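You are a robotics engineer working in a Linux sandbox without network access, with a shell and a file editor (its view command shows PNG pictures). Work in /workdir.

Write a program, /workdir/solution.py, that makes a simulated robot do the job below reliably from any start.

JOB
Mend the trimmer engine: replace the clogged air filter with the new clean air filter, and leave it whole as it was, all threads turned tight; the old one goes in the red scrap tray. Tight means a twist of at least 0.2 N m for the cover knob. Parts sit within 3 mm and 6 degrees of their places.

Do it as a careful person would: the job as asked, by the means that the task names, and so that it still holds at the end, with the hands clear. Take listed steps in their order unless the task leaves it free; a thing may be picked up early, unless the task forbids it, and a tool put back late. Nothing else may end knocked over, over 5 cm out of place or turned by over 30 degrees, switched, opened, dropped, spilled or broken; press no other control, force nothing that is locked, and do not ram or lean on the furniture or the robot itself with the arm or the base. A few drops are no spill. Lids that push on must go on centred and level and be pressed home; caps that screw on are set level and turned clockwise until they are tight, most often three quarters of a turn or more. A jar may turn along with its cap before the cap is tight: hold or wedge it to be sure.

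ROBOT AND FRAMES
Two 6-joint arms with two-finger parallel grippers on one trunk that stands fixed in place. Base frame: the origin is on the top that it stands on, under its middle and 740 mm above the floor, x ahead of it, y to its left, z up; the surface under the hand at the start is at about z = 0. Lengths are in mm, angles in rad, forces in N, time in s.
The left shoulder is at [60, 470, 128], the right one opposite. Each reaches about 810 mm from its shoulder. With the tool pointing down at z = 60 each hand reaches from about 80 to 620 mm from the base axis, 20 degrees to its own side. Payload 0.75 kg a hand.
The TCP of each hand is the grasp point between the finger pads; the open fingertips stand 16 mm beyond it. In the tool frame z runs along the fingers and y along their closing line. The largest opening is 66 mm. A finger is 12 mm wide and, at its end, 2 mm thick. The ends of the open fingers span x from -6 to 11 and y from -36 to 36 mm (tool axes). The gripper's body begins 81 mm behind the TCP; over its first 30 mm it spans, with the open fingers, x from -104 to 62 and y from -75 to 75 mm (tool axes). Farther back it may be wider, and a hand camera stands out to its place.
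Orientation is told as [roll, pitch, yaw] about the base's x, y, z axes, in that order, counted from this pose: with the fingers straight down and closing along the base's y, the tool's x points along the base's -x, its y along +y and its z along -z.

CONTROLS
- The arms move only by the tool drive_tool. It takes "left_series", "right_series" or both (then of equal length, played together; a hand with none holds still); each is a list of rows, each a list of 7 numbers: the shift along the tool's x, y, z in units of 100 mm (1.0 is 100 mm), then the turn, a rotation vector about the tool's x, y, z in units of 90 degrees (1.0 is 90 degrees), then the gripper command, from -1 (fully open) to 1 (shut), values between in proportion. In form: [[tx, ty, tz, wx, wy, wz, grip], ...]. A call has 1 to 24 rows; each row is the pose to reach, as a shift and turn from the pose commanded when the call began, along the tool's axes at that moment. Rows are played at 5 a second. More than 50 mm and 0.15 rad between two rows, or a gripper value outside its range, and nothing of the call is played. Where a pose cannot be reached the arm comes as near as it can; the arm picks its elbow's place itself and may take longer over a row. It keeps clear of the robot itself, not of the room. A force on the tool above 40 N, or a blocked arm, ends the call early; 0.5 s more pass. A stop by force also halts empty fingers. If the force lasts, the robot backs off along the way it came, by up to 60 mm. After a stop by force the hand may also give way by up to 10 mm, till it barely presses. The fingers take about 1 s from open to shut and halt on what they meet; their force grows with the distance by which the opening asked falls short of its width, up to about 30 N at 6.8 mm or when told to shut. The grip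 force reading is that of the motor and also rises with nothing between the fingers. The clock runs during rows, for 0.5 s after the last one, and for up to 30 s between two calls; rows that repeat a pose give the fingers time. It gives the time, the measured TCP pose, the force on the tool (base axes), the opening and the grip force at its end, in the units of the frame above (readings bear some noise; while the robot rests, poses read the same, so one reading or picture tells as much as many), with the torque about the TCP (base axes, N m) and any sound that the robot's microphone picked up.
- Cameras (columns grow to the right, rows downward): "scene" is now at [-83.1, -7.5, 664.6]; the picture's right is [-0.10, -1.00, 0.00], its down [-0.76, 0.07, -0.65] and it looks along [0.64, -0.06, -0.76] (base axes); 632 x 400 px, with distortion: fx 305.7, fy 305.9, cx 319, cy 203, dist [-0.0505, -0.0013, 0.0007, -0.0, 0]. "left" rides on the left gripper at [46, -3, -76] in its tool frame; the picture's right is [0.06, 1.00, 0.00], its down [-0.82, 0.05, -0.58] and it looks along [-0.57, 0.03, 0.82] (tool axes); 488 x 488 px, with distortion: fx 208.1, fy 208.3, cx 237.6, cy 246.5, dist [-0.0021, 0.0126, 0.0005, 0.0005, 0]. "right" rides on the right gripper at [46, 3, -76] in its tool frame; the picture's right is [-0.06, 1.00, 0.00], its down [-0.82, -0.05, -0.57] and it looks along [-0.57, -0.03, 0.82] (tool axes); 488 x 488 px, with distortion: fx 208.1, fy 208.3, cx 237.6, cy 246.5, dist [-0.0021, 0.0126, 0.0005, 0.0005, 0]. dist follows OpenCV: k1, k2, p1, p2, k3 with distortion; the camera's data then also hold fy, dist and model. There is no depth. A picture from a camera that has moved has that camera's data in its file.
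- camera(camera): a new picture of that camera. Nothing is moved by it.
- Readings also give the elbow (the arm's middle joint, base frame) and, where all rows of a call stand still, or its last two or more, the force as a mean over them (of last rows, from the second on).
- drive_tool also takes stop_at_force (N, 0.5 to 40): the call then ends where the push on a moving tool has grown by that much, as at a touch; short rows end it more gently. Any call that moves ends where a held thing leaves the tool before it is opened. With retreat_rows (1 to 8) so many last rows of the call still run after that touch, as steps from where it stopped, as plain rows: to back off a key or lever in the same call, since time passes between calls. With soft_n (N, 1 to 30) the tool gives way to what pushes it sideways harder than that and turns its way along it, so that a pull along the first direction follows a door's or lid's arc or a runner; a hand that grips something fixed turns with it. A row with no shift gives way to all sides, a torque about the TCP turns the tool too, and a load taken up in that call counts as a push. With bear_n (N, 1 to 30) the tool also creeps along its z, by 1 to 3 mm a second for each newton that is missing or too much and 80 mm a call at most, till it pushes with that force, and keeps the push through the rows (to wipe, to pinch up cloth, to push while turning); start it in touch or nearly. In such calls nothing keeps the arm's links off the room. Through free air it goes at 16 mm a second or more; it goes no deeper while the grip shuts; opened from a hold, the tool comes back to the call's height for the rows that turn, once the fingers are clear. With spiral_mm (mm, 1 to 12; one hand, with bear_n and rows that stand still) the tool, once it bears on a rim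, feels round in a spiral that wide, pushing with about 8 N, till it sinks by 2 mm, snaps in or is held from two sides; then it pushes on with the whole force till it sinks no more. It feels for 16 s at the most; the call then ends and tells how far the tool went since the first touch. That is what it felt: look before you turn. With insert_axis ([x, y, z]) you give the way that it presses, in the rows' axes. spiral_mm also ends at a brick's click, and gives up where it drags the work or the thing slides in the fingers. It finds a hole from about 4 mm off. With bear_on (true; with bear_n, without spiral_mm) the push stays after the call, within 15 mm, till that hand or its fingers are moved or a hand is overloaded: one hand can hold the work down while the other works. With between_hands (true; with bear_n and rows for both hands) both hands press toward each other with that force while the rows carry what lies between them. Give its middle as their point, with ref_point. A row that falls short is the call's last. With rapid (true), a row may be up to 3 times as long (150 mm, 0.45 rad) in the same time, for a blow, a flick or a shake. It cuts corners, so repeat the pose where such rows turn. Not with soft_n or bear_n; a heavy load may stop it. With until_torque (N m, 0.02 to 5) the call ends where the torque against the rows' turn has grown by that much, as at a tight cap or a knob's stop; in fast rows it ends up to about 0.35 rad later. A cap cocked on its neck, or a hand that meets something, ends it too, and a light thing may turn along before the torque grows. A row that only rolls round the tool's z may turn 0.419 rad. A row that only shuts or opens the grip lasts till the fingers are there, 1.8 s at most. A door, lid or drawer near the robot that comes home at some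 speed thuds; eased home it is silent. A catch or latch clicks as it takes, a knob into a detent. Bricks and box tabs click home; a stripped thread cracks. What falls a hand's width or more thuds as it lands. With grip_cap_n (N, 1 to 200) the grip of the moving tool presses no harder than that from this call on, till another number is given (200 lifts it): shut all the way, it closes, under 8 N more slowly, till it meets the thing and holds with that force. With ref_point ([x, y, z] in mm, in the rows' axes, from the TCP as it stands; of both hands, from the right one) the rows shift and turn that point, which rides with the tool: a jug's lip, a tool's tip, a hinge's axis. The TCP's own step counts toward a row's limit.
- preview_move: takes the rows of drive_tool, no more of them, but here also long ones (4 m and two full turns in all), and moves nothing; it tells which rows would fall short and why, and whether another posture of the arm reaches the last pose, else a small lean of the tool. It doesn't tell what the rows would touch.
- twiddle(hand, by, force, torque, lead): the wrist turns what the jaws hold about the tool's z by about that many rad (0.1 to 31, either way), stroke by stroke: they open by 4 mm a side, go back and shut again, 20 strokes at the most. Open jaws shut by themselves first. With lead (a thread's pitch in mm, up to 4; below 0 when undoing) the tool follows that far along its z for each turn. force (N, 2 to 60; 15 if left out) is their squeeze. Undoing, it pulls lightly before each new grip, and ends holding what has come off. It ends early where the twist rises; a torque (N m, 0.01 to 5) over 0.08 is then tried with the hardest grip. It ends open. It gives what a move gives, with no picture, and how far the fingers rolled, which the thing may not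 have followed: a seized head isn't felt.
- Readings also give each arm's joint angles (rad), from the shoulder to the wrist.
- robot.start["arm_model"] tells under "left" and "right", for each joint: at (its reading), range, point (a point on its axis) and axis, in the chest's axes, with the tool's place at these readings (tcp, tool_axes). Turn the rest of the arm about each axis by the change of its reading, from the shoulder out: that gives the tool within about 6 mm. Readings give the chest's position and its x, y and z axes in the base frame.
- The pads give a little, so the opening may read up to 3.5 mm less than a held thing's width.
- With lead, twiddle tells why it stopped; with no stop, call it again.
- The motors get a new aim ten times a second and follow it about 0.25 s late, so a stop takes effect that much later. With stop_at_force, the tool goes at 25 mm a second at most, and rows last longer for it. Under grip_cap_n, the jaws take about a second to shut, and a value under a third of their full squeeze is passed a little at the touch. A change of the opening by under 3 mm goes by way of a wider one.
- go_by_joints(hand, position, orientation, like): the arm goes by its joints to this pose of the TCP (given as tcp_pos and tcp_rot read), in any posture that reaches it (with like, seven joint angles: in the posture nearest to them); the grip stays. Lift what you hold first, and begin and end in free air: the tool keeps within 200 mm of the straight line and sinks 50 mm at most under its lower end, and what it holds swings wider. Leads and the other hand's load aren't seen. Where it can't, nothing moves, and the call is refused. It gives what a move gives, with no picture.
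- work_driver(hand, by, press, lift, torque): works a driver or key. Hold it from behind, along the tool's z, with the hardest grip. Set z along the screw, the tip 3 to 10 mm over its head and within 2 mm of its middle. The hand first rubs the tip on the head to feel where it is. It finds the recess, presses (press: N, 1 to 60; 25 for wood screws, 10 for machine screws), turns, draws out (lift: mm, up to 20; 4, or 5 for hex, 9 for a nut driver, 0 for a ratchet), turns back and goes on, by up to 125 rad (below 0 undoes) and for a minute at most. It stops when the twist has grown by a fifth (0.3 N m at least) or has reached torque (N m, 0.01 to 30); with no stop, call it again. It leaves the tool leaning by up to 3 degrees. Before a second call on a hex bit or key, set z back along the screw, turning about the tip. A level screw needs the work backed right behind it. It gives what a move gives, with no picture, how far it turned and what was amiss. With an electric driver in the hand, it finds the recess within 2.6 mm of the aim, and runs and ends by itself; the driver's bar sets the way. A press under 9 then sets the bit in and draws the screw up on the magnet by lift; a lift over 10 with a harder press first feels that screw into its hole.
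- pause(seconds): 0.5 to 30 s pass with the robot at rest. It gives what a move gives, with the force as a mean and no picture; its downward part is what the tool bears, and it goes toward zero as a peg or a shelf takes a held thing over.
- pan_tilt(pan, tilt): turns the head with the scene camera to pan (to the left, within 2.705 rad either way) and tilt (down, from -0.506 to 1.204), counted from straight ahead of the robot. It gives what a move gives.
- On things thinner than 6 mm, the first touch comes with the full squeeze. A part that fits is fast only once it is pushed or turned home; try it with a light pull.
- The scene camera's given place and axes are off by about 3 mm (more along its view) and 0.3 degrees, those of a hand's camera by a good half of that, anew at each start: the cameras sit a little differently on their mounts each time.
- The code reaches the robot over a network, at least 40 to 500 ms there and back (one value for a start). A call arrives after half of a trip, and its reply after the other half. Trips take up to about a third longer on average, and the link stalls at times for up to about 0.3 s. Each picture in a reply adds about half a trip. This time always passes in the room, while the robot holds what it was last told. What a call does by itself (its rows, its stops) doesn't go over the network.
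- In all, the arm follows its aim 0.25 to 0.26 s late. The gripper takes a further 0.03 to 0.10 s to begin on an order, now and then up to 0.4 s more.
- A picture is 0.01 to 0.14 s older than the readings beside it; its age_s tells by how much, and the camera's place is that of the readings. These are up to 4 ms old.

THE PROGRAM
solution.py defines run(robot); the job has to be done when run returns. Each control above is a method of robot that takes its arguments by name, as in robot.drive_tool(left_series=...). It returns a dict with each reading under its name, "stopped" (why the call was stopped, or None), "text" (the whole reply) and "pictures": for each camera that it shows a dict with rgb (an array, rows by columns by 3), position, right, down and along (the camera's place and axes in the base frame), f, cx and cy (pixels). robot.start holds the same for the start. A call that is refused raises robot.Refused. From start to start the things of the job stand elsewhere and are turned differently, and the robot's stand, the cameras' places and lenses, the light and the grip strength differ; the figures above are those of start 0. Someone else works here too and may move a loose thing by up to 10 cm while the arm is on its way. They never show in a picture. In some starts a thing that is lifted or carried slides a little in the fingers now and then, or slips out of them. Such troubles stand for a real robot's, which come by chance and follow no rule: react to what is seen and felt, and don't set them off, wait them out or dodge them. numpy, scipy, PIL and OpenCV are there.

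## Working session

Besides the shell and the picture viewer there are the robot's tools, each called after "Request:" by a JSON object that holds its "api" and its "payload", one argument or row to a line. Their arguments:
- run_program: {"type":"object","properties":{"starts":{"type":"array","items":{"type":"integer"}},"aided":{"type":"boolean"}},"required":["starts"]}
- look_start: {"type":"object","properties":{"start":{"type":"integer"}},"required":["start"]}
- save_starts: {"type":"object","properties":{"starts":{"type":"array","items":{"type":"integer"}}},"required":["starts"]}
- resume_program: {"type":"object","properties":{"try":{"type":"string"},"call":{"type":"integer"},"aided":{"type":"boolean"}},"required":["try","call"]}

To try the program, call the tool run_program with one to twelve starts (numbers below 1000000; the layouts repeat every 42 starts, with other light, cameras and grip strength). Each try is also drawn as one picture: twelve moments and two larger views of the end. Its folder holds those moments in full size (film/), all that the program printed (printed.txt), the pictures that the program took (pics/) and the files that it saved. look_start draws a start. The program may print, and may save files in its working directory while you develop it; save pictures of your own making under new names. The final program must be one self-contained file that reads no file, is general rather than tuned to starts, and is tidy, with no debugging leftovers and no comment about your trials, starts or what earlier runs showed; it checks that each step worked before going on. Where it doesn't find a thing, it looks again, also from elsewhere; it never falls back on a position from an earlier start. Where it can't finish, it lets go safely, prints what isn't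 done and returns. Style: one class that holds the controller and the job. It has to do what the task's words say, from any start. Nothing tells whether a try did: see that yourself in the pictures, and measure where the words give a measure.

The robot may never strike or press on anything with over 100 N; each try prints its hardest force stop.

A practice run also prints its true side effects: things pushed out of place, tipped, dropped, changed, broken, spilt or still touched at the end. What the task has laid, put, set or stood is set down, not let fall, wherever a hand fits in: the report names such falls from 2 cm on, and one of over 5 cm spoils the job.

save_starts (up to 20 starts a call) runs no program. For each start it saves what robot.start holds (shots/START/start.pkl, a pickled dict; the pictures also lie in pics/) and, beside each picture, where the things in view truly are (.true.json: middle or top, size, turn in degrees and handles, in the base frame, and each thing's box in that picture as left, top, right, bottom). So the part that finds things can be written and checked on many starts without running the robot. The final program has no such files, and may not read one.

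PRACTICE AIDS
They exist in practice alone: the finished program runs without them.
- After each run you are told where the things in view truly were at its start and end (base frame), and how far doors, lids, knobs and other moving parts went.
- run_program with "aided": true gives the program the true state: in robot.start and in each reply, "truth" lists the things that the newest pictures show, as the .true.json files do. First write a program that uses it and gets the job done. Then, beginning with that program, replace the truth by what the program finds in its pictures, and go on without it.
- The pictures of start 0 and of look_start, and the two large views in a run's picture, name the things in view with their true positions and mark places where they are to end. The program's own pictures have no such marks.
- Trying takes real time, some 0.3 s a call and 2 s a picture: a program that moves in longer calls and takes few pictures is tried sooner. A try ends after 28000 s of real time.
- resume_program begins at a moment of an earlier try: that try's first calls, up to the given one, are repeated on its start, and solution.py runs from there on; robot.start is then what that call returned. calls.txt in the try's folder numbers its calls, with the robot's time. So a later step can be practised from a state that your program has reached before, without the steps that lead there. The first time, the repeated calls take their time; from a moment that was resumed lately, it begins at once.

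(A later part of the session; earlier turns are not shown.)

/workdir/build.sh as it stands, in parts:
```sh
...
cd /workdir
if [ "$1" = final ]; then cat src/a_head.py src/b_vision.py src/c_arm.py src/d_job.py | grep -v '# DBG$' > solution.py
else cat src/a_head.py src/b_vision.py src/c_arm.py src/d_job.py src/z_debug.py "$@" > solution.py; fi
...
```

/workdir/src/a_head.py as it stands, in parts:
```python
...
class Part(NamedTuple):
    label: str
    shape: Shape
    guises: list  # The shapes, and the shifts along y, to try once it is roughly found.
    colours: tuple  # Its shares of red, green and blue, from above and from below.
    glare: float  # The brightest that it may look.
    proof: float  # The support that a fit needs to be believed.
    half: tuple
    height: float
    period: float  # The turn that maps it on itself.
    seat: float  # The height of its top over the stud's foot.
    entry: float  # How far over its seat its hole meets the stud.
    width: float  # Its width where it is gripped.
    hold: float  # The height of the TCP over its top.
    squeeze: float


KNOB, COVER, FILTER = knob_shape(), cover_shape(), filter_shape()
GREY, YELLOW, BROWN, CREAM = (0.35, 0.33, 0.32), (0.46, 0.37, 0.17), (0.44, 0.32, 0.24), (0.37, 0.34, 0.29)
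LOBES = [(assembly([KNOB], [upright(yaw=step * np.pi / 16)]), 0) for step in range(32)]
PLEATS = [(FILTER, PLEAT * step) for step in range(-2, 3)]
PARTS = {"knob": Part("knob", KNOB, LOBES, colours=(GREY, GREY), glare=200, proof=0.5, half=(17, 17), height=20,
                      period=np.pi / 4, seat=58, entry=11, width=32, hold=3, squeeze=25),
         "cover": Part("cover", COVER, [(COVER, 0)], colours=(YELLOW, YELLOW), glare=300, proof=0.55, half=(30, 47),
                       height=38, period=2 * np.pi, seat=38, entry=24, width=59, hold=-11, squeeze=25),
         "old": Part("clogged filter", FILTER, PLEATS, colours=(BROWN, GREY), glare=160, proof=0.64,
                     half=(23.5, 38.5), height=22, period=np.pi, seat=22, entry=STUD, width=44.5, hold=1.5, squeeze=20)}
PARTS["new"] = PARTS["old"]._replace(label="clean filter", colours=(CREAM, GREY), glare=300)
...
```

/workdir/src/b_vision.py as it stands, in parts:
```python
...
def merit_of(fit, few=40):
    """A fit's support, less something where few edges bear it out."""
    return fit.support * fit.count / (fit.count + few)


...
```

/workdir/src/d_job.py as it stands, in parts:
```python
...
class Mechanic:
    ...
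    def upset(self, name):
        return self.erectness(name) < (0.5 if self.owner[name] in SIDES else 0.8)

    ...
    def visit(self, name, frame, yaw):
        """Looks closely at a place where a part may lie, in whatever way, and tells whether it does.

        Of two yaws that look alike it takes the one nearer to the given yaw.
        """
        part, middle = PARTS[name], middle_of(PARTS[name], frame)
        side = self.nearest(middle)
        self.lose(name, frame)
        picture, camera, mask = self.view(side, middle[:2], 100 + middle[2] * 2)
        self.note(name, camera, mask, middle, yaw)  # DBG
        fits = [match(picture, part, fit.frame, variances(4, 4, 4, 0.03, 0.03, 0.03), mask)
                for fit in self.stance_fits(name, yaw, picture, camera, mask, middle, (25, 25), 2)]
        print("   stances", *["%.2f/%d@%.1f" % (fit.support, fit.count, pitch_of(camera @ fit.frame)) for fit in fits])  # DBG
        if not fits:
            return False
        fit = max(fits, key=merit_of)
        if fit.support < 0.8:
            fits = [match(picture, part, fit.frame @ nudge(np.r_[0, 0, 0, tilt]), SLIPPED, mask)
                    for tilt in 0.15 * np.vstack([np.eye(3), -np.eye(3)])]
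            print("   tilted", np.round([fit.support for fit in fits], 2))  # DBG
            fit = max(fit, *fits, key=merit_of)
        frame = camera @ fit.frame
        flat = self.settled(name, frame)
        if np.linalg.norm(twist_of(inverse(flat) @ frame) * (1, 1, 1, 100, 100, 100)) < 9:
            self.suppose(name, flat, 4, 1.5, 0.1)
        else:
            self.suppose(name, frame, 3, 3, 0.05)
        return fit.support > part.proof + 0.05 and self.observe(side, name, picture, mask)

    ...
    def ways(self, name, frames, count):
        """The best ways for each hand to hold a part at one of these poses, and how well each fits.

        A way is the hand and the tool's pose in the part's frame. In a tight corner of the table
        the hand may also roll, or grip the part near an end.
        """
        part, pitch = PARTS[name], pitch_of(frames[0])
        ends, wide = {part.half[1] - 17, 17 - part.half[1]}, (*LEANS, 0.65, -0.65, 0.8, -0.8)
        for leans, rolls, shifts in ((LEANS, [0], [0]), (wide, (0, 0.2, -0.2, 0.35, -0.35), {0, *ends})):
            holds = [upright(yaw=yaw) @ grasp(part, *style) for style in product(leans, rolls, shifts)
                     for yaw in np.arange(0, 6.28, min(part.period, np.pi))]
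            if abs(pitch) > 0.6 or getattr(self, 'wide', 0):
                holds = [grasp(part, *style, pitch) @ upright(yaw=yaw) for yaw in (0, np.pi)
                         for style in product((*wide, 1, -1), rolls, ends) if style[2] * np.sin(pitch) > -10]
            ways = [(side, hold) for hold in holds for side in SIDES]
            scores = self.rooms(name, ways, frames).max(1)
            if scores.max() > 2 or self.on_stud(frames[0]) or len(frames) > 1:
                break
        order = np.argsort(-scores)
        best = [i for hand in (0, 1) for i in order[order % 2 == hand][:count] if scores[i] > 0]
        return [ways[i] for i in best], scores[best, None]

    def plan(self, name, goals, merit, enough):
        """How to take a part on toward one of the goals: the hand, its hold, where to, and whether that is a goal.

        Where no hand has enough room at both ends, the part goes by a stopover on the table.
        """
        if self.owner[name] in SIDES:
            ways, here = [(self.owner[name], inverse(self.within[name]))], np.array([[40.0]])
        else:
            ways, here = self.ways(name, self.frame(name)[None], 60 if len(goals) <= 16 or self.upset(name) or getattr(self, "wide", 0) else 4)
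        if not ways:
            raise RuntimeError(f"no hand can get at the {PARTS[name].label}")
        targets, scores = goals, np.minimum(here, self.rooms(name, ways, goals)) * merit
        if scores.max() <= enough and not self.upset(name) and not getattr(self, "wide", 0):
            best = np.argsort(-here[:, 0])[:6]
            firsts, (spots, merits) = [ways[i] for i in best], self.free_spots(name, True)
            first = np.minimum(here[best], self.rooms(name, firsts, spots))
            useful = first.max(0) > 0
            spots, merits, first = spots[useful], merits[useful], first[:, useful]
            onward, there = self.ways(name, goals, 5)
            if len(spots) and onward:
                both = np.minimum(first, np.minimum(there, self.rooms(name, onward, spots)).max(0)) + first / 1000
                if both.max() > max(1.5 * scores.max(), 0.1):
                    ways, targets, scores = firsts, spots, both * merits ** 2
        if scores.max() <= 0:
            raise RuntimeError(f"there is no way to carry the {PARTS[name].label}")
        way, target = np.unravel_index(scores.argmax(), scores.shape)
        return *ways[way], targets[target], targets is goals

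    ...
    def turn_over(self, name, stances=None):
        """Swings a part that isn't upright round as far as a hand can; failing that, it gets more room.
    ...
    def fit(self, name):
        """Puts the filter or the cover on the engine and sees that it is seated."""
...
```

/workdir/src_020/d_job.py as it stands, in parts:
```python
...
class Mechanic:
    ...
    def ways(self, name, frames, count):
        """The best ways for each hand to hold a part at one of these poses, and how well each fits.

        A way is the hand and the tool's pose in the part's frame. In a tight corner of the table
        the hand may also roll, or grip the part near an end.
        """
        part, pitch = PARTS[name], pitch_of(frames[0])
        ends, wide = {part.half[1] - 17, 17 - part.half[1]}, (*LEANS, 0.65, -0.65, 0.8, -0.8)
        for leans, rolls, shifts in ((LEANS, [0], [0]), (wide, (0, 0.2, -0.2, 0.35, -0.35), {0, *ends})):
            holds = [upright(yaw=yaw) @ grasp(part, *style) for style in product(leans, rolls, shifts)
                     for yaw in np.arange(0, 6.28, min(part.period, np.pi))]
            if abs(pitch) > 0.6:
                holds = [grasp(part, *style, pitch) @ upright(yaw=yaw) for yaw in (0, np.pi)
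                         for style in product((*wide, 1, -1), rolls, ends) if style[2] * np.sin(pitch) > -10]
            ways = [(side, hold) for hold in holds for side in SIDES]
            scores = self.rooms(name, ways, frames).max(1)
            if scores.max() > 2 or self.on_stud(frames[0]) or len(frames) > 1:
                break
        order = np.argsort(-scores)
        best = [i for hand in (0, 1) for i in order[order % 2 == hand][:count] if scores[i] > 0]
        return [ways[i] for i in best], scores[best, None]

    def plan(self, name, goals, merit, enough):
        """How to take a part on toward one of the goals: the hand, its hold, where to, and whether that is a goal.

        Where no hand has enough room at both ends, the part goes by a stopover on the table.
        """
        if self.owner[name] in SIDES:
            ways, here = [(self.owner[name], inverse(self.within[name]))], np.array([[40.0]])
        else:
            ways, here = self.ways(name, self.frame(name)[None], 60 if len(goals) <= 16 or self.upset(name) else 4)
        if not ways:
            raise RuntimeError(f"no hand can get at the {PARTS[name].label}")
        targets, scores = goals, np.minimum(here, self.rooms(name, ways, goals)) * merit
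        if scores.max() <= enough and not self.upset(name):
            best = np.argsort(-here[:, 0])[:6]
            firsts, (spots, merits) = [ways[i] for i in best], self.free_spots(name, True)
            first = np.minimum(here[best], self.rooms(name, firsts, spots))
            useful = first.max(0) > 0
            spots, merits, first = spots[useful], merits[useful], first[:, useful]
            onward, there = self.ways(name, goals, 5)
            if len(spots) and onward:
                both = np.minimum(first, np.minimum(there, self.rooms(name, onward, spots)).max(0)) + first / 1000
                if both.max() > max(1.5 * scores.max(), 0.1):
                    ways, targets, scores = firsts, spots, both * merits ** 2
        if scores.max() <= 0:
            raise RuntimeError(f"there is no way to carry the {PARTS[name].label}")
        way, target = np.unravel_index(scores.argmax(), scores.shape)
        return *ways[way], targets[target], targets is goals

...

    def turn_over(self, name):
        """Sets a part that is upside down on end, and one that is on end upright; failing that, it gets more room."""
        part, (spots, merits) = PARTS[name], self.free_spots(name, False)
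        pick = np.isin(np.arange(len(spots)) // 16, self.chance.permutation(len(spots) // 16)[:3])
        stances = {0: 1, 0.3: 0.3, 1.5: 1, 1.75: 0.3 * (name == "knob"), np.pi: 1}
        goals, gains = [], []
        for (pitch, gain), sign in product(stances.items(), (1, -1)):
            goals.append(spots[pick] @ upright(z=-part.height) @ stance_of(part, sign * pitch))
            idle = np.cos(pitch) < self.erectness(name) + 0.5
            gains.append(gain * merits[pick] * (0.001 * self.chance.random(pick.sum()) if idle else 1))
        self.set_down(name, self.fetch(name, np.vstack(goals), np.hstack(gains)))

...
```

```bash
cd /workdir; sed -n 660,980p src/d_job.py; cat src/z_debug.py
```

```text
            if final:
                return target
            self.set_down(name, target)
        raise RuntimeError(f"the {PARTS[name].label} doesn't get to a hand that can place it")

    def lay_aside(self, name):
        self.set_down(name, self.fetch(name, *self.free_spots(name, False)))

    def tip(self, name, spot):
        """Lets the held part go aslant, just over the table, so that it tips on to its foot."""
        side = self.owner[name]
        self.travel(side, raised(spot @ inverse(self.within[name]), 35, self.shoulder[side]))
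        self.look(side)
        self.move(side, spot @ inverse(self.within[name]), 4, stop_at_force=12)
        self.lose(name, self.frame(name))
        self.fingers(side, OPEN)
        self.move(side, upright(z=10) @ self.frame(side) @ upright(z=-45), 8)
        self.rise(side, 50)

    def turn_over(self, name, stances=None):
        """Swings a part that isn't upright round as far as a hand can; failing that, it gets more room.

        A stance is a pitch, a height over the table and a merit. Only the knob stands on its edge.
        """
        part, (spots, merits) = PARTS[name], self.free_spots(name, False)
        pick = np.isin(np.arange(len(spots)) // 16, self.chance.permutation(len(spots) // 16)[:3])
        stances = stances or [(0, 0, 1), (0.3, 0, 0.5), (0.6, 3, 0.3), (np.pi, 0, 1)] + (
            [(np.pi / 2, 0, 1)] if name == "knob" else [(0.95, 3, 0.3), (0.95, 15, 0.1), (0.95, 30, 0.03)])
        goals, gains = [], []
        for (pitch, lift, gain), sign in product(stances, (1, -1)):
            goals.append(spots[pick] @ upright(z=lift - part.height) @ stance_of(part, sign * pitch))
            idle = abs(np.cos(pitch) - self.erectness(name)) < 0.3 or pitch == np.pi and len(stances) > 1
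            gains.append(gain * merits[pick] * (0.001 * self.chance.random(pick.sum()) if idle else 1))
        spot = self.fetch(name, np.vstack(goals), np.hstack(gains))
        (self.tip if abs(np.sin(2 * pitch_of(spot))) > 0.7 else self.set_down)(name, spot)

    def scrap(self):
        """Sets the clogged filter down in the red tray."""
        self.laid = False
        places = [upright(z=TRAY_FLOOR + PARTS["old"].height, yaw=step * np.pi / 4) for step in range(8)]
        place = inverse(self.frame("tray")) @ self.fetch("old", self.frame("tray") @ np.array(places))
        side, middle = self.owner["old"], self.frame("tray")[:3, 3]
        across = np.cross(EZ, middle - self.shoulder[side])
        across *= 125 * np.sign(across[0]) / np.linalg.norm(across)
        self.travel(side, self.lookout(side, middle + across, 170))
        self.doubt("tray", 3, 0.03)
        if "tray" not in self.look(side, "tray"):
            self.lost_sight("tray")
        self.set_down("old", self.frame("tray") @ place)
        self.laid = True
        if not self.scrapped():
            raise RuntimeError("the clogged filter isn't well inside the tray")

    def thread_on(self, name, yaw, rest):
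        """Lowers the held part over the stud till it is borne, no more than rest over its seat."""
        side, part = self.owner[name], PARTS[name]
        shoulder, seat = self.shoulder[side], upright(z=part.seat, yaw=yaw)
        clear = STUD + part.height - part.seat

        def goal(height, aside=(0, 0)):
            return self.frame("engine") @ upright(*aside, height) @ seat @ inverse(self.within[name])

        def state():
            seen = self.look(side)
            if "engine" not in seen and self.frame(name)[2, 3] - part.height > SEAT + STUD:
                self.lost_sight("engine")
            if name not in seen:
                raise RuntimeError(f"the {part.label} sits oddly in the fingers")
            mouth = carry(inverse(self.frame("engine")) @ self.frame(name), (0, 0, STUD - part.seat - part.entry))
            return mouth[:2], mouth[2] - STUD + part.entry

        self.travel(side, raised(goal(0), clear + 22, shoulder))
        self.doubt("engine", 1, 0.01)
        state()
        for aside in ((0, 0), (0, 0), (1.2, 0), (-1.2, 0), (0, 1.2), (0, -1.2)):
            if self.frame(name)[2, 3] - part.height > SEAT + STUD + 8:
                self.move(side, raised(goal(0), clear + 8, shoulder), 6)
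                state()
            for height in (8, 5.5, 4, 3, 2.5):
                self.move(side, goal(part.entry + height, aside), 4)
                offset, _ = state()
                if np.linalg.norm(offset - aside) < 0.8:
                    break
            if part.entry > rest + 10:
                for _ in range(2):
                    self.move(side, goal(part.entry - 8, aside), 1.5, stop_at_force=12)
                    depth = part.entry - state()[1]
                    if depth > -1.5:
                        break
                if depth < 3:
                    self.rise(side, 8)
                    continue
                aside = (0, 0)
            heights = [np.inf, np.inf]
            while len(heights) < 4 or heights[-1] < heights[-3] - 2:
                self.move(side, goal(-5 + (rest > 5) * 6, aside), 2.5, stop_at_force=12)
                self.doubt("engine", 0.3, 0.003)
                heights.append(state()[1])
                if heights[-1] < rest:
                    return
            self.move(side, goal(part.entry + 8), 5)
        raise RuntimeError(f"the {part.label} doesn't go on to the stud")

    def fit(self, name):
        """Puts the filter or the cover on the engine and sees that it is seated."""
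        part = PARTS[name]
        seats = np.array([upright(z=part.seat, yaw=yaw) for yaw in np.arange(0, 6.28, part.period)])
        seat = inverse(self.frame("engine")) @ self.fetch(name, self.frame("engine") @ seats)
        side = self.owner[name]
        self.thread_on(name, heading(seat), 2.0)
        self.let_go(side, name, "engine")
        if name not in self.look(side, name):
            self.lost_sight(name)
        if not self.seated(name):
            raise RuntimeError(f"the {part.label} isn't seated")

    # The knob

    def sweep(self, side, hold):
        """The longest stroke that a hand can make with this hold on the knob."""
        engine = self.frame("engine")
        bearing = np.arctan2(*(engine[:3, 3] - self.shoulder[side])[1::-1])
        yaws = bearing - heading(engine) - heading(hold @ DOWN) + np.linspace(-SWIVEL, SWIVEL, 55)
        frames = engine @ np.array([upright(z=PARTS["knob"].seat, yaw=yaw) for yaw in yaws])
        blocked = self.rooms("knob", [(side, hold)], frames)[0] <= 0
        run = max(np.split(np.arange(55), np.flatnonzero(blocked)), key=len)
        return Stroke(side, hold, yaws[run[min(1, len(run) - 1)]], yaws[run[-1]])

    def best_stroke(self):
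        strokes = [self.sweep(side, grasp(PARTS["knob"], lean)) for lean, side in product(LEANS, SIDES)]
        stroke = max(strokes, key=lambda stroke: (stroke.high - stroke.low) * np.exp(-3 * abs(stroke.hold[2, 0]))
                     + 0.2 * (stroke.side == "left"))
        if stroke.high - stroke.low < 0.8:
            raise RuntimeError("no hand can turn the knob")
        return stroke

    def knob_yaw(self, stroke):
        """Where in its stroke the hand is."""
        knob = inverse(self.frame("engine")) @ self.frame(stroke.side) @ inverse(stroke.hold)
        middle = (stroke.low + stroke.high) / 2
        return middle + wrapped(heading(knob) - middle)

    def spin(self, stroke, yaw, step=0.4, **options):
        """Turns the hand about the stud to a yaw of its stroke, and tells whether it was stopped."""
        side, angle = stroke.side, yaw - self.knob_yaw(stroke)
        if np.abs(stroke.hold[:2, 2:]).max() > 0.01:
            knob = self.frame("engine") @ upright(z=self.within["knob"][2, 3] + 8 * (self.opening[side] > 0))
            yaws = np.linspace(yaw - angle, yaw, int(abs(angle) / min(step, 0.12)) + 2)[1:]
            return self.drive(side, [knob @ upright(yaw=yaw) @ stroke.hold for yaw in yaws], **options)
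        count = int(abs(angle) / step) + 1
        for rows in np.array_split(np.full(count, angle / count), count // 25 + 1):
            self.slack[side][5] -= rows.sum() * np.sign(self.chain[side].axes[5] @ self.chain[side].tool[:3, 2])
            if self.play(side, [np.r_[np.zeros(5), -roll] for roll in np.cumsum(rows)], **options):
                return True
        return False

    def reach_for_knob(self, stroke, yaw):
        self.within["knob"] = upright(z=self.within["knob"][2, 3])
        self.reach_for(stroke.side, "knob", upright(yaw=yaw) @ stroke.hold)

    def grip_knob(self, stroke, yaw):
        """Grips the knob squarely at a yaw of the stroke, and gives its height over its seat."""
        side = stroke.side
        self.doubt("engine", 0.7, 0.007)
        if "engine" not in self.look(side, "knob"):
            self.lost_sight("engine")
        self.within["knob"] = upright(z=self.within["knob"][2, 3])
        goal = self.frame("knob") @ upright(yaw=yaw) @ stroke.hold
        for slack in (1.0, 2.0, 2.5, 2.5):
            level, up, angle = self.miss(side, goal)
            if max(level / 1.2, abs(up) / 1.5, angle / 0.04) > slack:
                self.move(side, goal, 5)
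        self.close_on(side, "knob")
        return self.within["knob"][2, 3] - PARTS["knob"].seat

    def knob_is_loose(self, side):
        """Pulls lightly on the gripped knob, and tells whether it follows."""
        start = self.frame(side)
        for height in (3.5, 7):
            self.move(side, upright(z=height) @ start, 2, loaded=True)
            if self.frame(side)[2, 3] - start[2, 3] < 0.45 * height:
                return False
        return True

    def undo_knob(self):
        stroke, self.tight = self.best_stroke(), False
        side, hold, low, high = stroke
        gain = (high - low) / (2 * np.pi)
        self.reach_for_knob(stroke, low)
        for _ in range(int(12 / gain)):
            height = self.grip_knob(stroke, low) + gain
            self.spin(stroke, high)
            self.within["knob"][2, 3] += gain
            if height > THREAD - 2 and self.knob_is_loose(side):
                self.within["knob"] = inverse(self.frame("engine")) @ self.frame(side) @ inverse(hold)
                return self.lift_off(side, "knob")
            self.fingers(side, PARTS["knob"].width + 18)
            self.spin(stroke, low)
        raise RuntimeError("the knob doesn't come off")

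    def start_knob(self):
        """Sets the knob on the stud and gives it a first turn, pressing lightly so that the thread catches."""
        part = PARTS["knob"]
        self.fetch("knob", self.frame("engine") @ np.array([upright(z=part.seat, yaw=k * np.pi / 8) for k in range(16)]))
        side = self.owner["knob"]
        stroke = self.sweep(side, inverse(self.within["knob"]))
        self.thread_on("knob", stroke.high, THREAD + 3)
        self.owner["knob"], self.within["knob"] = "engine", upright(z=part.seat + THREAD)
        self.spin(stroke, stroke.low, bear_n=3, until_torque=0.25)
        self.fingers(side, part.width + 18)
        self.rise(side, 30)

    def torque_up(self, stroke):
        """Turns the gripped knob on in small steps, and tells whether it has come to resist as a tight one does."""
        side, most = stroke.side, 0.0
        self.fingers(side, 0, 200)
        for _ in range(12):
            if most > TIGHT or self.knob_yaw(stroke) < stroke.low - 0.1:
                break
            self.play(side, [twist_of(inverse(stroke.hold) @ upright(yaw=-0.03) @ stroke.hold)], loaded=True)
            most = max(most, self.readings[side + "_moment"][2])
            print("    tq", self.readings[side + "_moment"], round(self.knob_yaw(stroke), 3))  # DBG
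        return most > TIGHT - 0.03

    def tighten_knob(self):
        """Runs the knob down till it is tight on the cover; where it doesn't get there, it comes off again."""
        stroke, part = self.best_stroke(), PARTS["knob"]
        side, _, low, high = stroke
        gain = (high - low) / (2 * np.pi)
        self.reach_for_knob(stroke, high)
        for count in range(int(14 / gain)):
            height = self.grip_knob(stroke, high)
            press = {"bear_n": 3} if height > THREAD - 1.5 else {}
            stopped = self.spin(stroke, low, 0.4 if height > gain + 0.7 else 0.15, until_torque=0.12, **press)
            tight = stopped and self.torque_up(stroke)
            self.fingers(side, part.width + 18)
            if tight or height > THREAD + 2 - 0.6 * gain * count > 2:
                break
            self.within["knob"][2, 3] -= gain * (not stopped)
            self.spin(stroke, high)
        self.rise(side, 30)
        self.look(side, "knob", "cover")
        self.tight = tight and self.within["knob"][2, 3] < part.seat + 1.5
        if not self.tight:
            self.undo_knob()
            raise RuntimeError("the knob doesn't run down its thread")

    # The whole job

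    def check_scrap(self):
        last = self.frame("old")
        self.checked = self.visit("old", last, 0)
        if not self.checked:
            self.lose("old", last)

    def steps(self):
        """What is still to be done, in order: a title, a method and its arguments."""
        owner = self.owner
        filter_due = not self.seated("new")
        cover_due = filter_due or not self.seated("cover")
        steps = [(not self.mapped, "find the engine and the trays", self.survey)]
        steps += [(owner[name] is None, f"find the {part.label}", self.search, name) for name, part in PARTS.items()]
        steps += [(self.upset(name), f"turn the {part.label} over", self.turn_over, name) for name, part in PARTS.items()]
        steps += [(cover_due and owner["knob"] == "engine", "undo the knob", self.undo_knob),
                  (cover_due and owner["knob"] != "table", "lay the knob aside", self.lay_aside, "knob"),
                  (filter_due and owner["cover"] != "table", "lay the cover aside", self.lay_aside, "cover"),
                  (not self.scrapped(), "put the clogged filter in the red tray", self.scrap),
                  (filter_due, "fit the clean filter", self.fit, "new"),
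                  (cover_due, "fit the cover", self.fit, "cover"),
                  (cover_due or owner["knob"] != "engine", "start the knob on its thread", self.start_knob),
                  (not self.tight, "tighten the knob", self.tighten_knob),
                  (not self.checked, "check the red tray", self.check_scrap)]
        return [step for due, *step in steps if due]

    def attempt(self, title, method, *arguments):
        """Runs a step, and tells whether it worked."""
        try:
            method(*arguments)
            return True
        except (RuntimeError, ValueError, self.robot.Refused) as trouble:
            print(f"Trouble when trying to {title}: {trouble}")
            return False

    def draw_back(self):
        """Gets the hands clear of the work."""
        for side in SIDES:
            if not self.resting[side]:
                if not self.held(side):
                    self.fingers(side, OPEN)
                self.rise(side, 60)

    def withdraw(self):
        """Sets down what the hands still hold, and brings the arms to rest."""
        for side in SIDES:
            if self.held(side):
                (self.turn_over if self.upset(self.held(side)) else self.lay_aside)(self.held(side))
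        for side in SIDES:
            self.rest(side)

    def mend(self):
        failures = Counter()
        for _ in range(50):
            steps = self.steps()
            if not steps or failures[steps[0][0]] == 5:
                break
            if not self.attempt(*steps[0]):
                failures[steps[0][0]] += 1
                self.attempt("draw the hands back", self.draw_back)
        undone = [title for title, *_ in self.steps()]
        for _ in range(3):
            if self.attempt("bring the arms to rest", self.withdraw):
                break
            self.attempt("draw the hands back", self.draw_back)
        print("Not done: " + "; ".join(undone) if undone else "Done: the clean filter is in and the knob is tight.")


def run(robot):
    Mechanic(robot).mend()


import pickle, time, traceback
np.set_printoptions(precision=2, suppress=True, linewidth=200)


import builtins
_out = []


def print(*a):
    text = " ".join(map(str, a))
    _out.append(text)
    if text.startswith(("Trouble", "Done", "Not done", "END")):
        builtins.print(text)


class Debug(Mechanic):
    VERBOSE = 1

    def __init__(self, robot):
        self.snaps = {}
        self.n, self.log, self.traces, self.truth, self.depth = 0, [], [], {}, 0
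        super().__init__(robot)

    def call(self, control, **arguments):
        out = super().call(control, **arguments)
        self.n += 1
        self.log.append((self.n, control, arguments, {k: v for k, v in out.items() if k not in ("pictures", "arm_model")}))
        if control == "camera":
            self.truth = {t["name"]: t for t in out.get("truth", [])}
        extra = [l for l in out["text"].split("\n") if l.strip() and "stops so far" not in l.lower() and not l.startswith(("right", "chest", "head", "left", "time", "truth", "stops so far"))]
        if control != "camera" and (extra or out["stopped"]):
            print("    !", self.n, [e[:130] for e in extra] or out["stopped"][:130])
        return out

    def drive(self, side, tools, **options):
        stopped = super().drive(side, tools, **options)
        if self.VERBOSE:
            e = self.frame(side)[:3, 3] - tools[-1][:3, 3]
            a = np.degrees(twist_of(inverse(tools[-1]) @ self.frame(side))[3:])
            r = self.readings
            print(f"    d{self.n} t{r['time']:.0f} {side[0]} to", tools[-1][:3, 3].round(0), "err", e, a, "F", r[side + "_wrist_force"], "w", r[side + "_width"], "n", len(tools), "STOP" if stopped else "")
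        return stopped

    def spin(self, stroke, yaw, *a, **options):
        side, angle = stroke.side, yaw - self.knob_yaw(stroke)
        stopped = super().spin(stroke, yaw, *a, **options)
        r = self.readings
        print(f"    s{self.n} t{r['time']:.0f} spin {angle:.2f} F", r[side + "_wrist_force"], "M", r[side + "_moment"], "w", r[side + "_width"], "j6", r[side + "_joint angles"][6], "z %.1f" % self.frame(side)[2, 3], "STOP" if stopped else "")
        return stopped

    def trace(self, side, name, picture, mask, prior, spread, fit):
        model = self.engine_model() if name == "engine" else None
        self.traces.append(dict(n=self.n, side=side, name=name, mask=np.packbits(mask), prior=prior, spread=spread, fit=tuple(fit), model=model and tuple(model), owner=self.owner.get(name)))
        t = twist_of(inverse(prior) @ fit.frame)
        print(f"    p{self.n} {name}/{self.owner.get(name, '')} sup {fit.support:.2f} n {fit.count} strain {strain(prior, fit.frame, spread):.0f}", t[:3], np.degrees(t[3:]))

    def note(self, name, camera, mask, middle, yaw):
        self.traces.append(dict(n=self.n, side="", name=name, mask=np.packbits(mask), camera=camera, middle=middle, yaw=yaw, owner="note", fit=(np.eye(4), 0, 0, 0), model=None))

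    def look(self, side, *names):
        seen = super().look(side, *names)
        out = []
        for name in seen:
            if name in PARTS and self.owner[name] != "table":
                f = inverse(self.frame("engine")) @ self.frame(name)
                if np.hypot(*f[:2, 3]) < 15:
                    out += [name, f[:3, 3] - PARTS[name].seat * EZ, np.degrees(twist_of(upright(yaw=-heading(f)) @ f)[3:5]), "yaw %.1f" % np.degrees(heading(f))]
                if self.owner[name] in SIDES:
                    w = self.within[name]
                    out += ["inhand", w[:3, 3], np.degrees(w[:2, 2])]
        for key, t in self.truth.items():
            for name, tag in (("knob", "cover knob"), ("cover", "filter cover"), ("old", "clogged air filter"), ("new", "clean air filter")):
                if key == tag and name in seen:
                    out += ["T", name, t["centre"], t["yaw"], t.get("tilt"), "est", carry(self.frame(name), (0, 0, -PARTS[name].height / 2))]
            if key == "trimmer engine" and "engine" in seen:
                out += ["TE", t["centre"][:2], t["yaw"]]
        if out:
            print("      =", *out)
        return seen


def _announce(method):
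    def wrapper(self, *a, **k):
        print(f"[{method.__name__} {' '.join(x for x in a if isinstance(x, str))}] n={self.n} t={self.readings['time']:.0f}")
        t0 = time.process_time()
        out = method(self, *a, **k)
        if method.__name__ in ("plan", "best_stroke", "sweep_"):
            print("   ->", [(x if not isinstance(x, np.ndarray) else (x[:3, 3].round().tolist(), round(np.degrees(heading(x))), x[:2, 2].round(2).tolist())) for x in out], "%.1fs" % (time.process_time() - t0))
        return out
    return wrapper


for _name in "survey visit visit_stud plan best_stroke reach_for lift_off set_down thread_on search draw_back torque_up".split():
    setattr(Debug, _name, _announce(getattr(Mechanic, _name)))


RESUME = None


def _attempt(self, title, method, *arguments):
    self.snaps[self.n] = pickle.dumps({**{k: v for k, v in self.__dict__.items() if k not in ("robot", "log", "traces", "snaps", "readings")}, "chain": {k: tuple(v) for k, v in self.chain.items()}})
    print(f"STEP {title} at n={self.n} t={self.readings['time']:.0f} cpu={time.process_time():.0f} wall={time.time() - T0:.0f}")
    return Mechanic.attempt(self, title, method, *arguments)


Debug.attempt, T0 = _attempt, time.time()


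def run(robot):
    if RESUME:
        import base64, zlib
        m = Debug.__new__(Debug)
        m.__dict__.update(pickle.loads(zlib.decompress(base64.b64decode(RESUME))), robot=robot, readings=robot.start, log=[], traces=[], snaps={})
        m.__dict__.update({"mapped": True, "tight": False, "checked": False, **m.__dict__})
        m.chain = {k: Chain(*v) for k, v in m.chain.items()}
        m.scenery = [(f, {1: TRAY_BULK, 2: WALL_BULK}.get(len(b), LEAFLET_BULK)) for f, b in m.scenery]
        m.__dict__.setdefault("chance", np.random.default_rng(0))
        m.__dict__.setdefault("laid", m.owner["old"] == "table")
        if not any(b is WALL_BULK for f, b in m.scenery): m.scenery.append((upright(x=645), WALL_BULK))
    else:
        m = Debug(robot)
    try:
        m.mend()
    finally:
        print("END t", m.readings["time"], "calls", m.n, "cpu", round(time.process_time()))
        print("offsets", (1000 * m.state[:6]).round(), m.state[6:9], (1000 * m.state[9:15]).round(), m.state[15:18])
        open("debug.txt", "w").write("\n".join(_out))
        pickle.dump(dict(log=m.log, traces=m.traces, mount=m.mount, snaps=m.snaps), open("log.pkl", "wb"))
```

```bash
cd /workdir; python3 - <<'E'
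import re
p='src/d_job.py'; s=open(p).read()
s=s.replace("if abs(pitch) > 0.6 or getattr(self, 'wide', 0):","if abs(pitch) > 0.6:")
s=s.replace('60 if len(goals) <= 16 or self.upset(name) or getattr(self, "wide", 0) else 4)','60 if len(goals) <= 16 or self.upset(name) else 4)')
s=s.replace(' and not self.upset(name) and not getattr(self, "wide", 0):',' and not self.upset(name):')
s=s.replace("def turn_over(self, name, stances=None):","def turn_over(self, name):")
s=s.replace("stances = stances or [(0, 0, 1)","stances = [(0, 0, 1)")
s=s.replace(" < 0.3 or pitch == np.pi and len(stances) > 1"," < 0.3 or pitch == np.pi")
s=s.replace('''        fit = max(fits, key=merit_of)
        if fit.support < 0.8:''','''        fit = max(fits, key=lambda fit: merit_of(fit) + part.leeway * ((camera @ fit.frame)[2, 2] > 0.8))
        if fit.support < 0.8:''')
open(p,'w').write(s)
p='src/a_head.py'; s=open(p).read()
s=s.replace('''    proof: float  # The support that a fit needs to be believed.
''','''    proof: float  # The support that a fit needs to be believed.
    leeway: float  # How much better another stance has to fit than the upright one.
''')
s=s.replace('''PARTS = {"knob": Part("knob", KNOB, LOBES, colours=(GREY, GREY), glare=200, proof=0.5, half=(17, 17), height=20,
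                      period=np.pi / 4, seat=58, entry=11, width=32, hold=3, squeeze=25),
         "cover": Part("cover", COVER, [(COVER, 0)], colours=(YELLOW, YELLOW), glare=300, proof=0.55, half=(30, 47),
                       height=38, period=2 * np.pi, seat=38, entry=24, width=59, hold=-11, squeeze=25),
         "old": Part("clogged filter", FILTER, PLEATS, colours=(BROWN, GREY), glare=160, proof=0.64,
''','''PARTS = {"knob": Part("knob", KNOB, LOBES, colours=(GREY, GREY), glare=200, proof=0.5, leeway=0.1,
                      half=(17, 17), height=20, period=np.pi / 4, seat=58, entry=11, width=32, hold=3, squeeze=25),
         "cover": Part("cover", COVER, [(COVER, 0)], colours=(YELLOW, YELLOW), glare=300, proof=0.55, leeway=0.0,
                       half=(30, 47), height=38, period=2 * np.pi, seat=38, entry=24, width=59, hold=-11, squeeze=25),
         "old": Part("clogged filter", FILTER, PLEATS, colours=(BROWN, GREY), glare=160, proof=0.64, leeway=0.17,
''')
open(p,'w').write(s)
E
grep -n "wide" src/d_job.py; ./build.sh; cat mock.py | head -80
```

```text
260:            print("    wide", round(fit.support, 2), round(second.support, 2))  # DBG
518:        ends, wide = {part.half[1] - 17, 17 - part.half[1]}, (*LEANS, 0.65, -0.65, 0.8, -0.8)
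519:        for leans, rolls, shifts in ((LEANS, [0], [0]), (wide, (0, 0.2, -0.2, 0.35, -0.35), {0, *ends})):
524:                         for style in product((*wide, 1, -1), rolls, ends) if style[2] * np.sin(pitch) > -10]
1850 solution.py
# kinematic mock: perfect arm, perfect sight; tests planning and the flow only
exec(''.join(open(f'src/{n}.py').read() for n in('a_head','b_vision','c_arm','d_job')))
import pickle,sys,time; from kin import truth
np.set_printoptions(precision=1,suppress=True,linewidth=200)
def leaf(c):
    C=camera_pose(c); return C@spot_fits(c,C,LEAFLET,(450,0,0),(150,500),np.radians(np.arange(-125,-54,5)))[0].frame
NEAR={2,9,12,14,18,24,25,26,27,28,29,33,34,36,40,41,1,43,16,17,22}
class Robot:
    class Refused(Exception): pass
    def __init__(s,n):
        s.start=pickle.load(open(f'shots/{n}/start.pkl','rb')); s.r=dict(s.start); s.t=0; s.calls=0; s.worst=(99,None); s.m=None
        s.ch={h:chain_of(s.start['arm_model'][h],s.start['chest position']) for h in SIDES}; s.q={h:np.array(s.start[h+'_joint angles'])[JOINTS] for h in SIDES}; s.c=dict(s.q)
    def drive_tool(s,**k):
        h='left' if 'left_series' in k else 'right'; rows=np.array(k[h+'_series']); assert 1<=len(rows)<=24
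        C=forward(s.ch[h],s.c[h])[0]; prev=C; stop=None; m=s.m; tools=[]
        for r in rows:
            G=C@nudge(np.r_[r[:3]*100,r[3:6]*np.pi/2]); t=twist_of(inverse(prev)@G); prev=G
            assert np.linalg.norm(t[:3])<50 and (np.linalg.norm(t[3:])<.15 or (abs(r[:5]).max()==0 and abs(t[5])<.419)),t
            s.c[h]=solve(s.ch[h],G,s.c[h]); e=twist_of(inverse(G)@forward(s.ch[h],s.c[h])[0]); c=s.c[h]
            if abs(e[:3]).max()>.5 or c[2]<.22 or c[2]>3.05 or c[4]>2.15 or abs(c[5])>2.85 or c[1]>1.2 or abs(c[3])>2.5 or c[4]<.15 or abs(c[3])>1.6: print('   LIMIT',h,(c*10),e[:3],G[:3,3])
            mi,ha=friction(s.ch[h],G); s.q[h]=s.q[h].clip(c-mi-.85*ha,c-mi+.85*ha); s.t+=.2; tools.append(forward(s.ch[h],s.q[h])[0])
            n=m.held(h)
            if n and 'stop_at_force' in k:
                f=tools[-1]@m.within[n]; on=np.hypot(*(f[:2,3]-m.frame('engine')[:2,3]))<10
                if (f[2,3]<SEAT+PARTS[n].seat+7*(n=='knob')) if on else carry(f,lattice(*bulk_of(PARTS[n])[0],100))[:,2].min()<m.floor(f[:3,3]): stop='force'; s.c[h]=s.q[h]; break
        tools=np.array(tools)
        if m.scenery:
            near=np.hypot(*(tools[:,:2,3]-m.frame('engine')[:2,3]).T)<25
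            if (~near).any():
                O=[o for o in m.obstacles(*PARTS) if o[1] is not TRAY_BULK]; n=m.held(h); body=HAND if not n else np.vstack([HAND,carry(m.within[n],lattice(*bulk_of(PARTS[n])[0]))])
                cl=clearance(tools[~near],m.shoulder[h],O,body); 
                if cl.min()<s.worst[0]: s.worst=(round(float(cl.min())),h,n,tools[~near][cl.argmin(),:3,3].round())
        s.t+=.8; s.calls+=1; T=forward(s.ch[h],s.q[h])[0]; w=33*(1-rows[-1,6])
        if w==0: w=PARTS[m.held(h) or m.target].width
        q=np.zeros(7); q[JOINTS]=s.q[h]
        s.r=dict(s.r,**{h+'_tcp_pos':T[:3,3],h+'_tcp_rot':Rotation.from_matrix((T@DOWN)[:3,:3]).as_euler('xyz'),h+'_joint angles':q,h+'_width':w,'stopped':stop,'time':s.t}); return s.r
class Mock(Mechanic):
    def __init__(s,n):
        r=Robot(n); r.m=s; super().__init__(r); s.T=truth(n); s.n=n; s.turned=0; s.pics=0; s.notes=[]
    def survey(s):
        s.mapped=True
        for h in SIDES: s.rest(h); s.mount[h]=np.eye(4)
        T=s.T; U=lambda n,z:upright(*T[n]['centre'][:2],z,np.radians(T[n]['yaw']))
        s.suppose('engine',U('cover knob',SEAT)); s.suppose('tray',U('red scrap tray',0) if 'red scrap tray' in T else upright(270,-280))
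        s.scenery=[(U('blue spares tray',0),TRAY_BULK),(U('engine leaflet',0)@upright(0,-96.5) if 'engine leaflet' in T else leaf(s.robot.start['pictures']['scene']),LEAFLET_BULK)]
        s.scenery.append((upright(x=650 if s.n in NEAR else 692),WALL_BULK)); s.suppose('new',s.settled('new',U('clean air filter',22))); s.visit('new',s.frame('new'),0)
    def visit(s,name,f,yaw): h=s.nearest(f[:3,3]); s.travel(h,s.lookout(h,f[:3,3],130)); return True
    def let_go(s,side,name,owner):
        super().let_go(side,name,owner)
        if owner=='engine':
            if not s.seated(name): s.notes.append('OFF%s'%s.within[name][:3,3].round(1))
            s.within[name]=upright(z=PARTS[name].seat,yaw=heading(s.within[name]))
    def look(s,side,*names): s.pics+=1; return {'engine',*names,s.held(side)}
    def close_on(s,side,name): s.target=name; super().close_on(side,name)
    def knob_is_loose(s,side): return True
    def grip_knob(s,*a): super().grip_knob(*a); return 6
    def tighten_knob(s): s.tight=True
    def plan(s,name,*a,**k):
        t=time.time(); o=super().plan(name,*a,**k); s.notes.append(f"{name[0]}{o[0][0].upper()}{'' if np.hypot(*o[1][:2,2])<.05 else '%.2f'%np.hypot(*o[1][:2,2])}>{o[2][0,3]:.0f},{o[2][1,3]:.0f}"+(f'({time.time()-t:.0f}s)' if time.time()-t>2 else '')); return o
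if __name__=='__main__':
    for n in map(int,sys.argv[1:]):
        m=Mock(n); m.mend(); st=m.best_stroke(); print(n,st[0][0],'%.2f'%st[1][2,0],'%.1f'%(st[3]-st[2]),*m.notes,'t%.0f'%m.robot.t,m.pics,m.robot.worst,flush=True)
```

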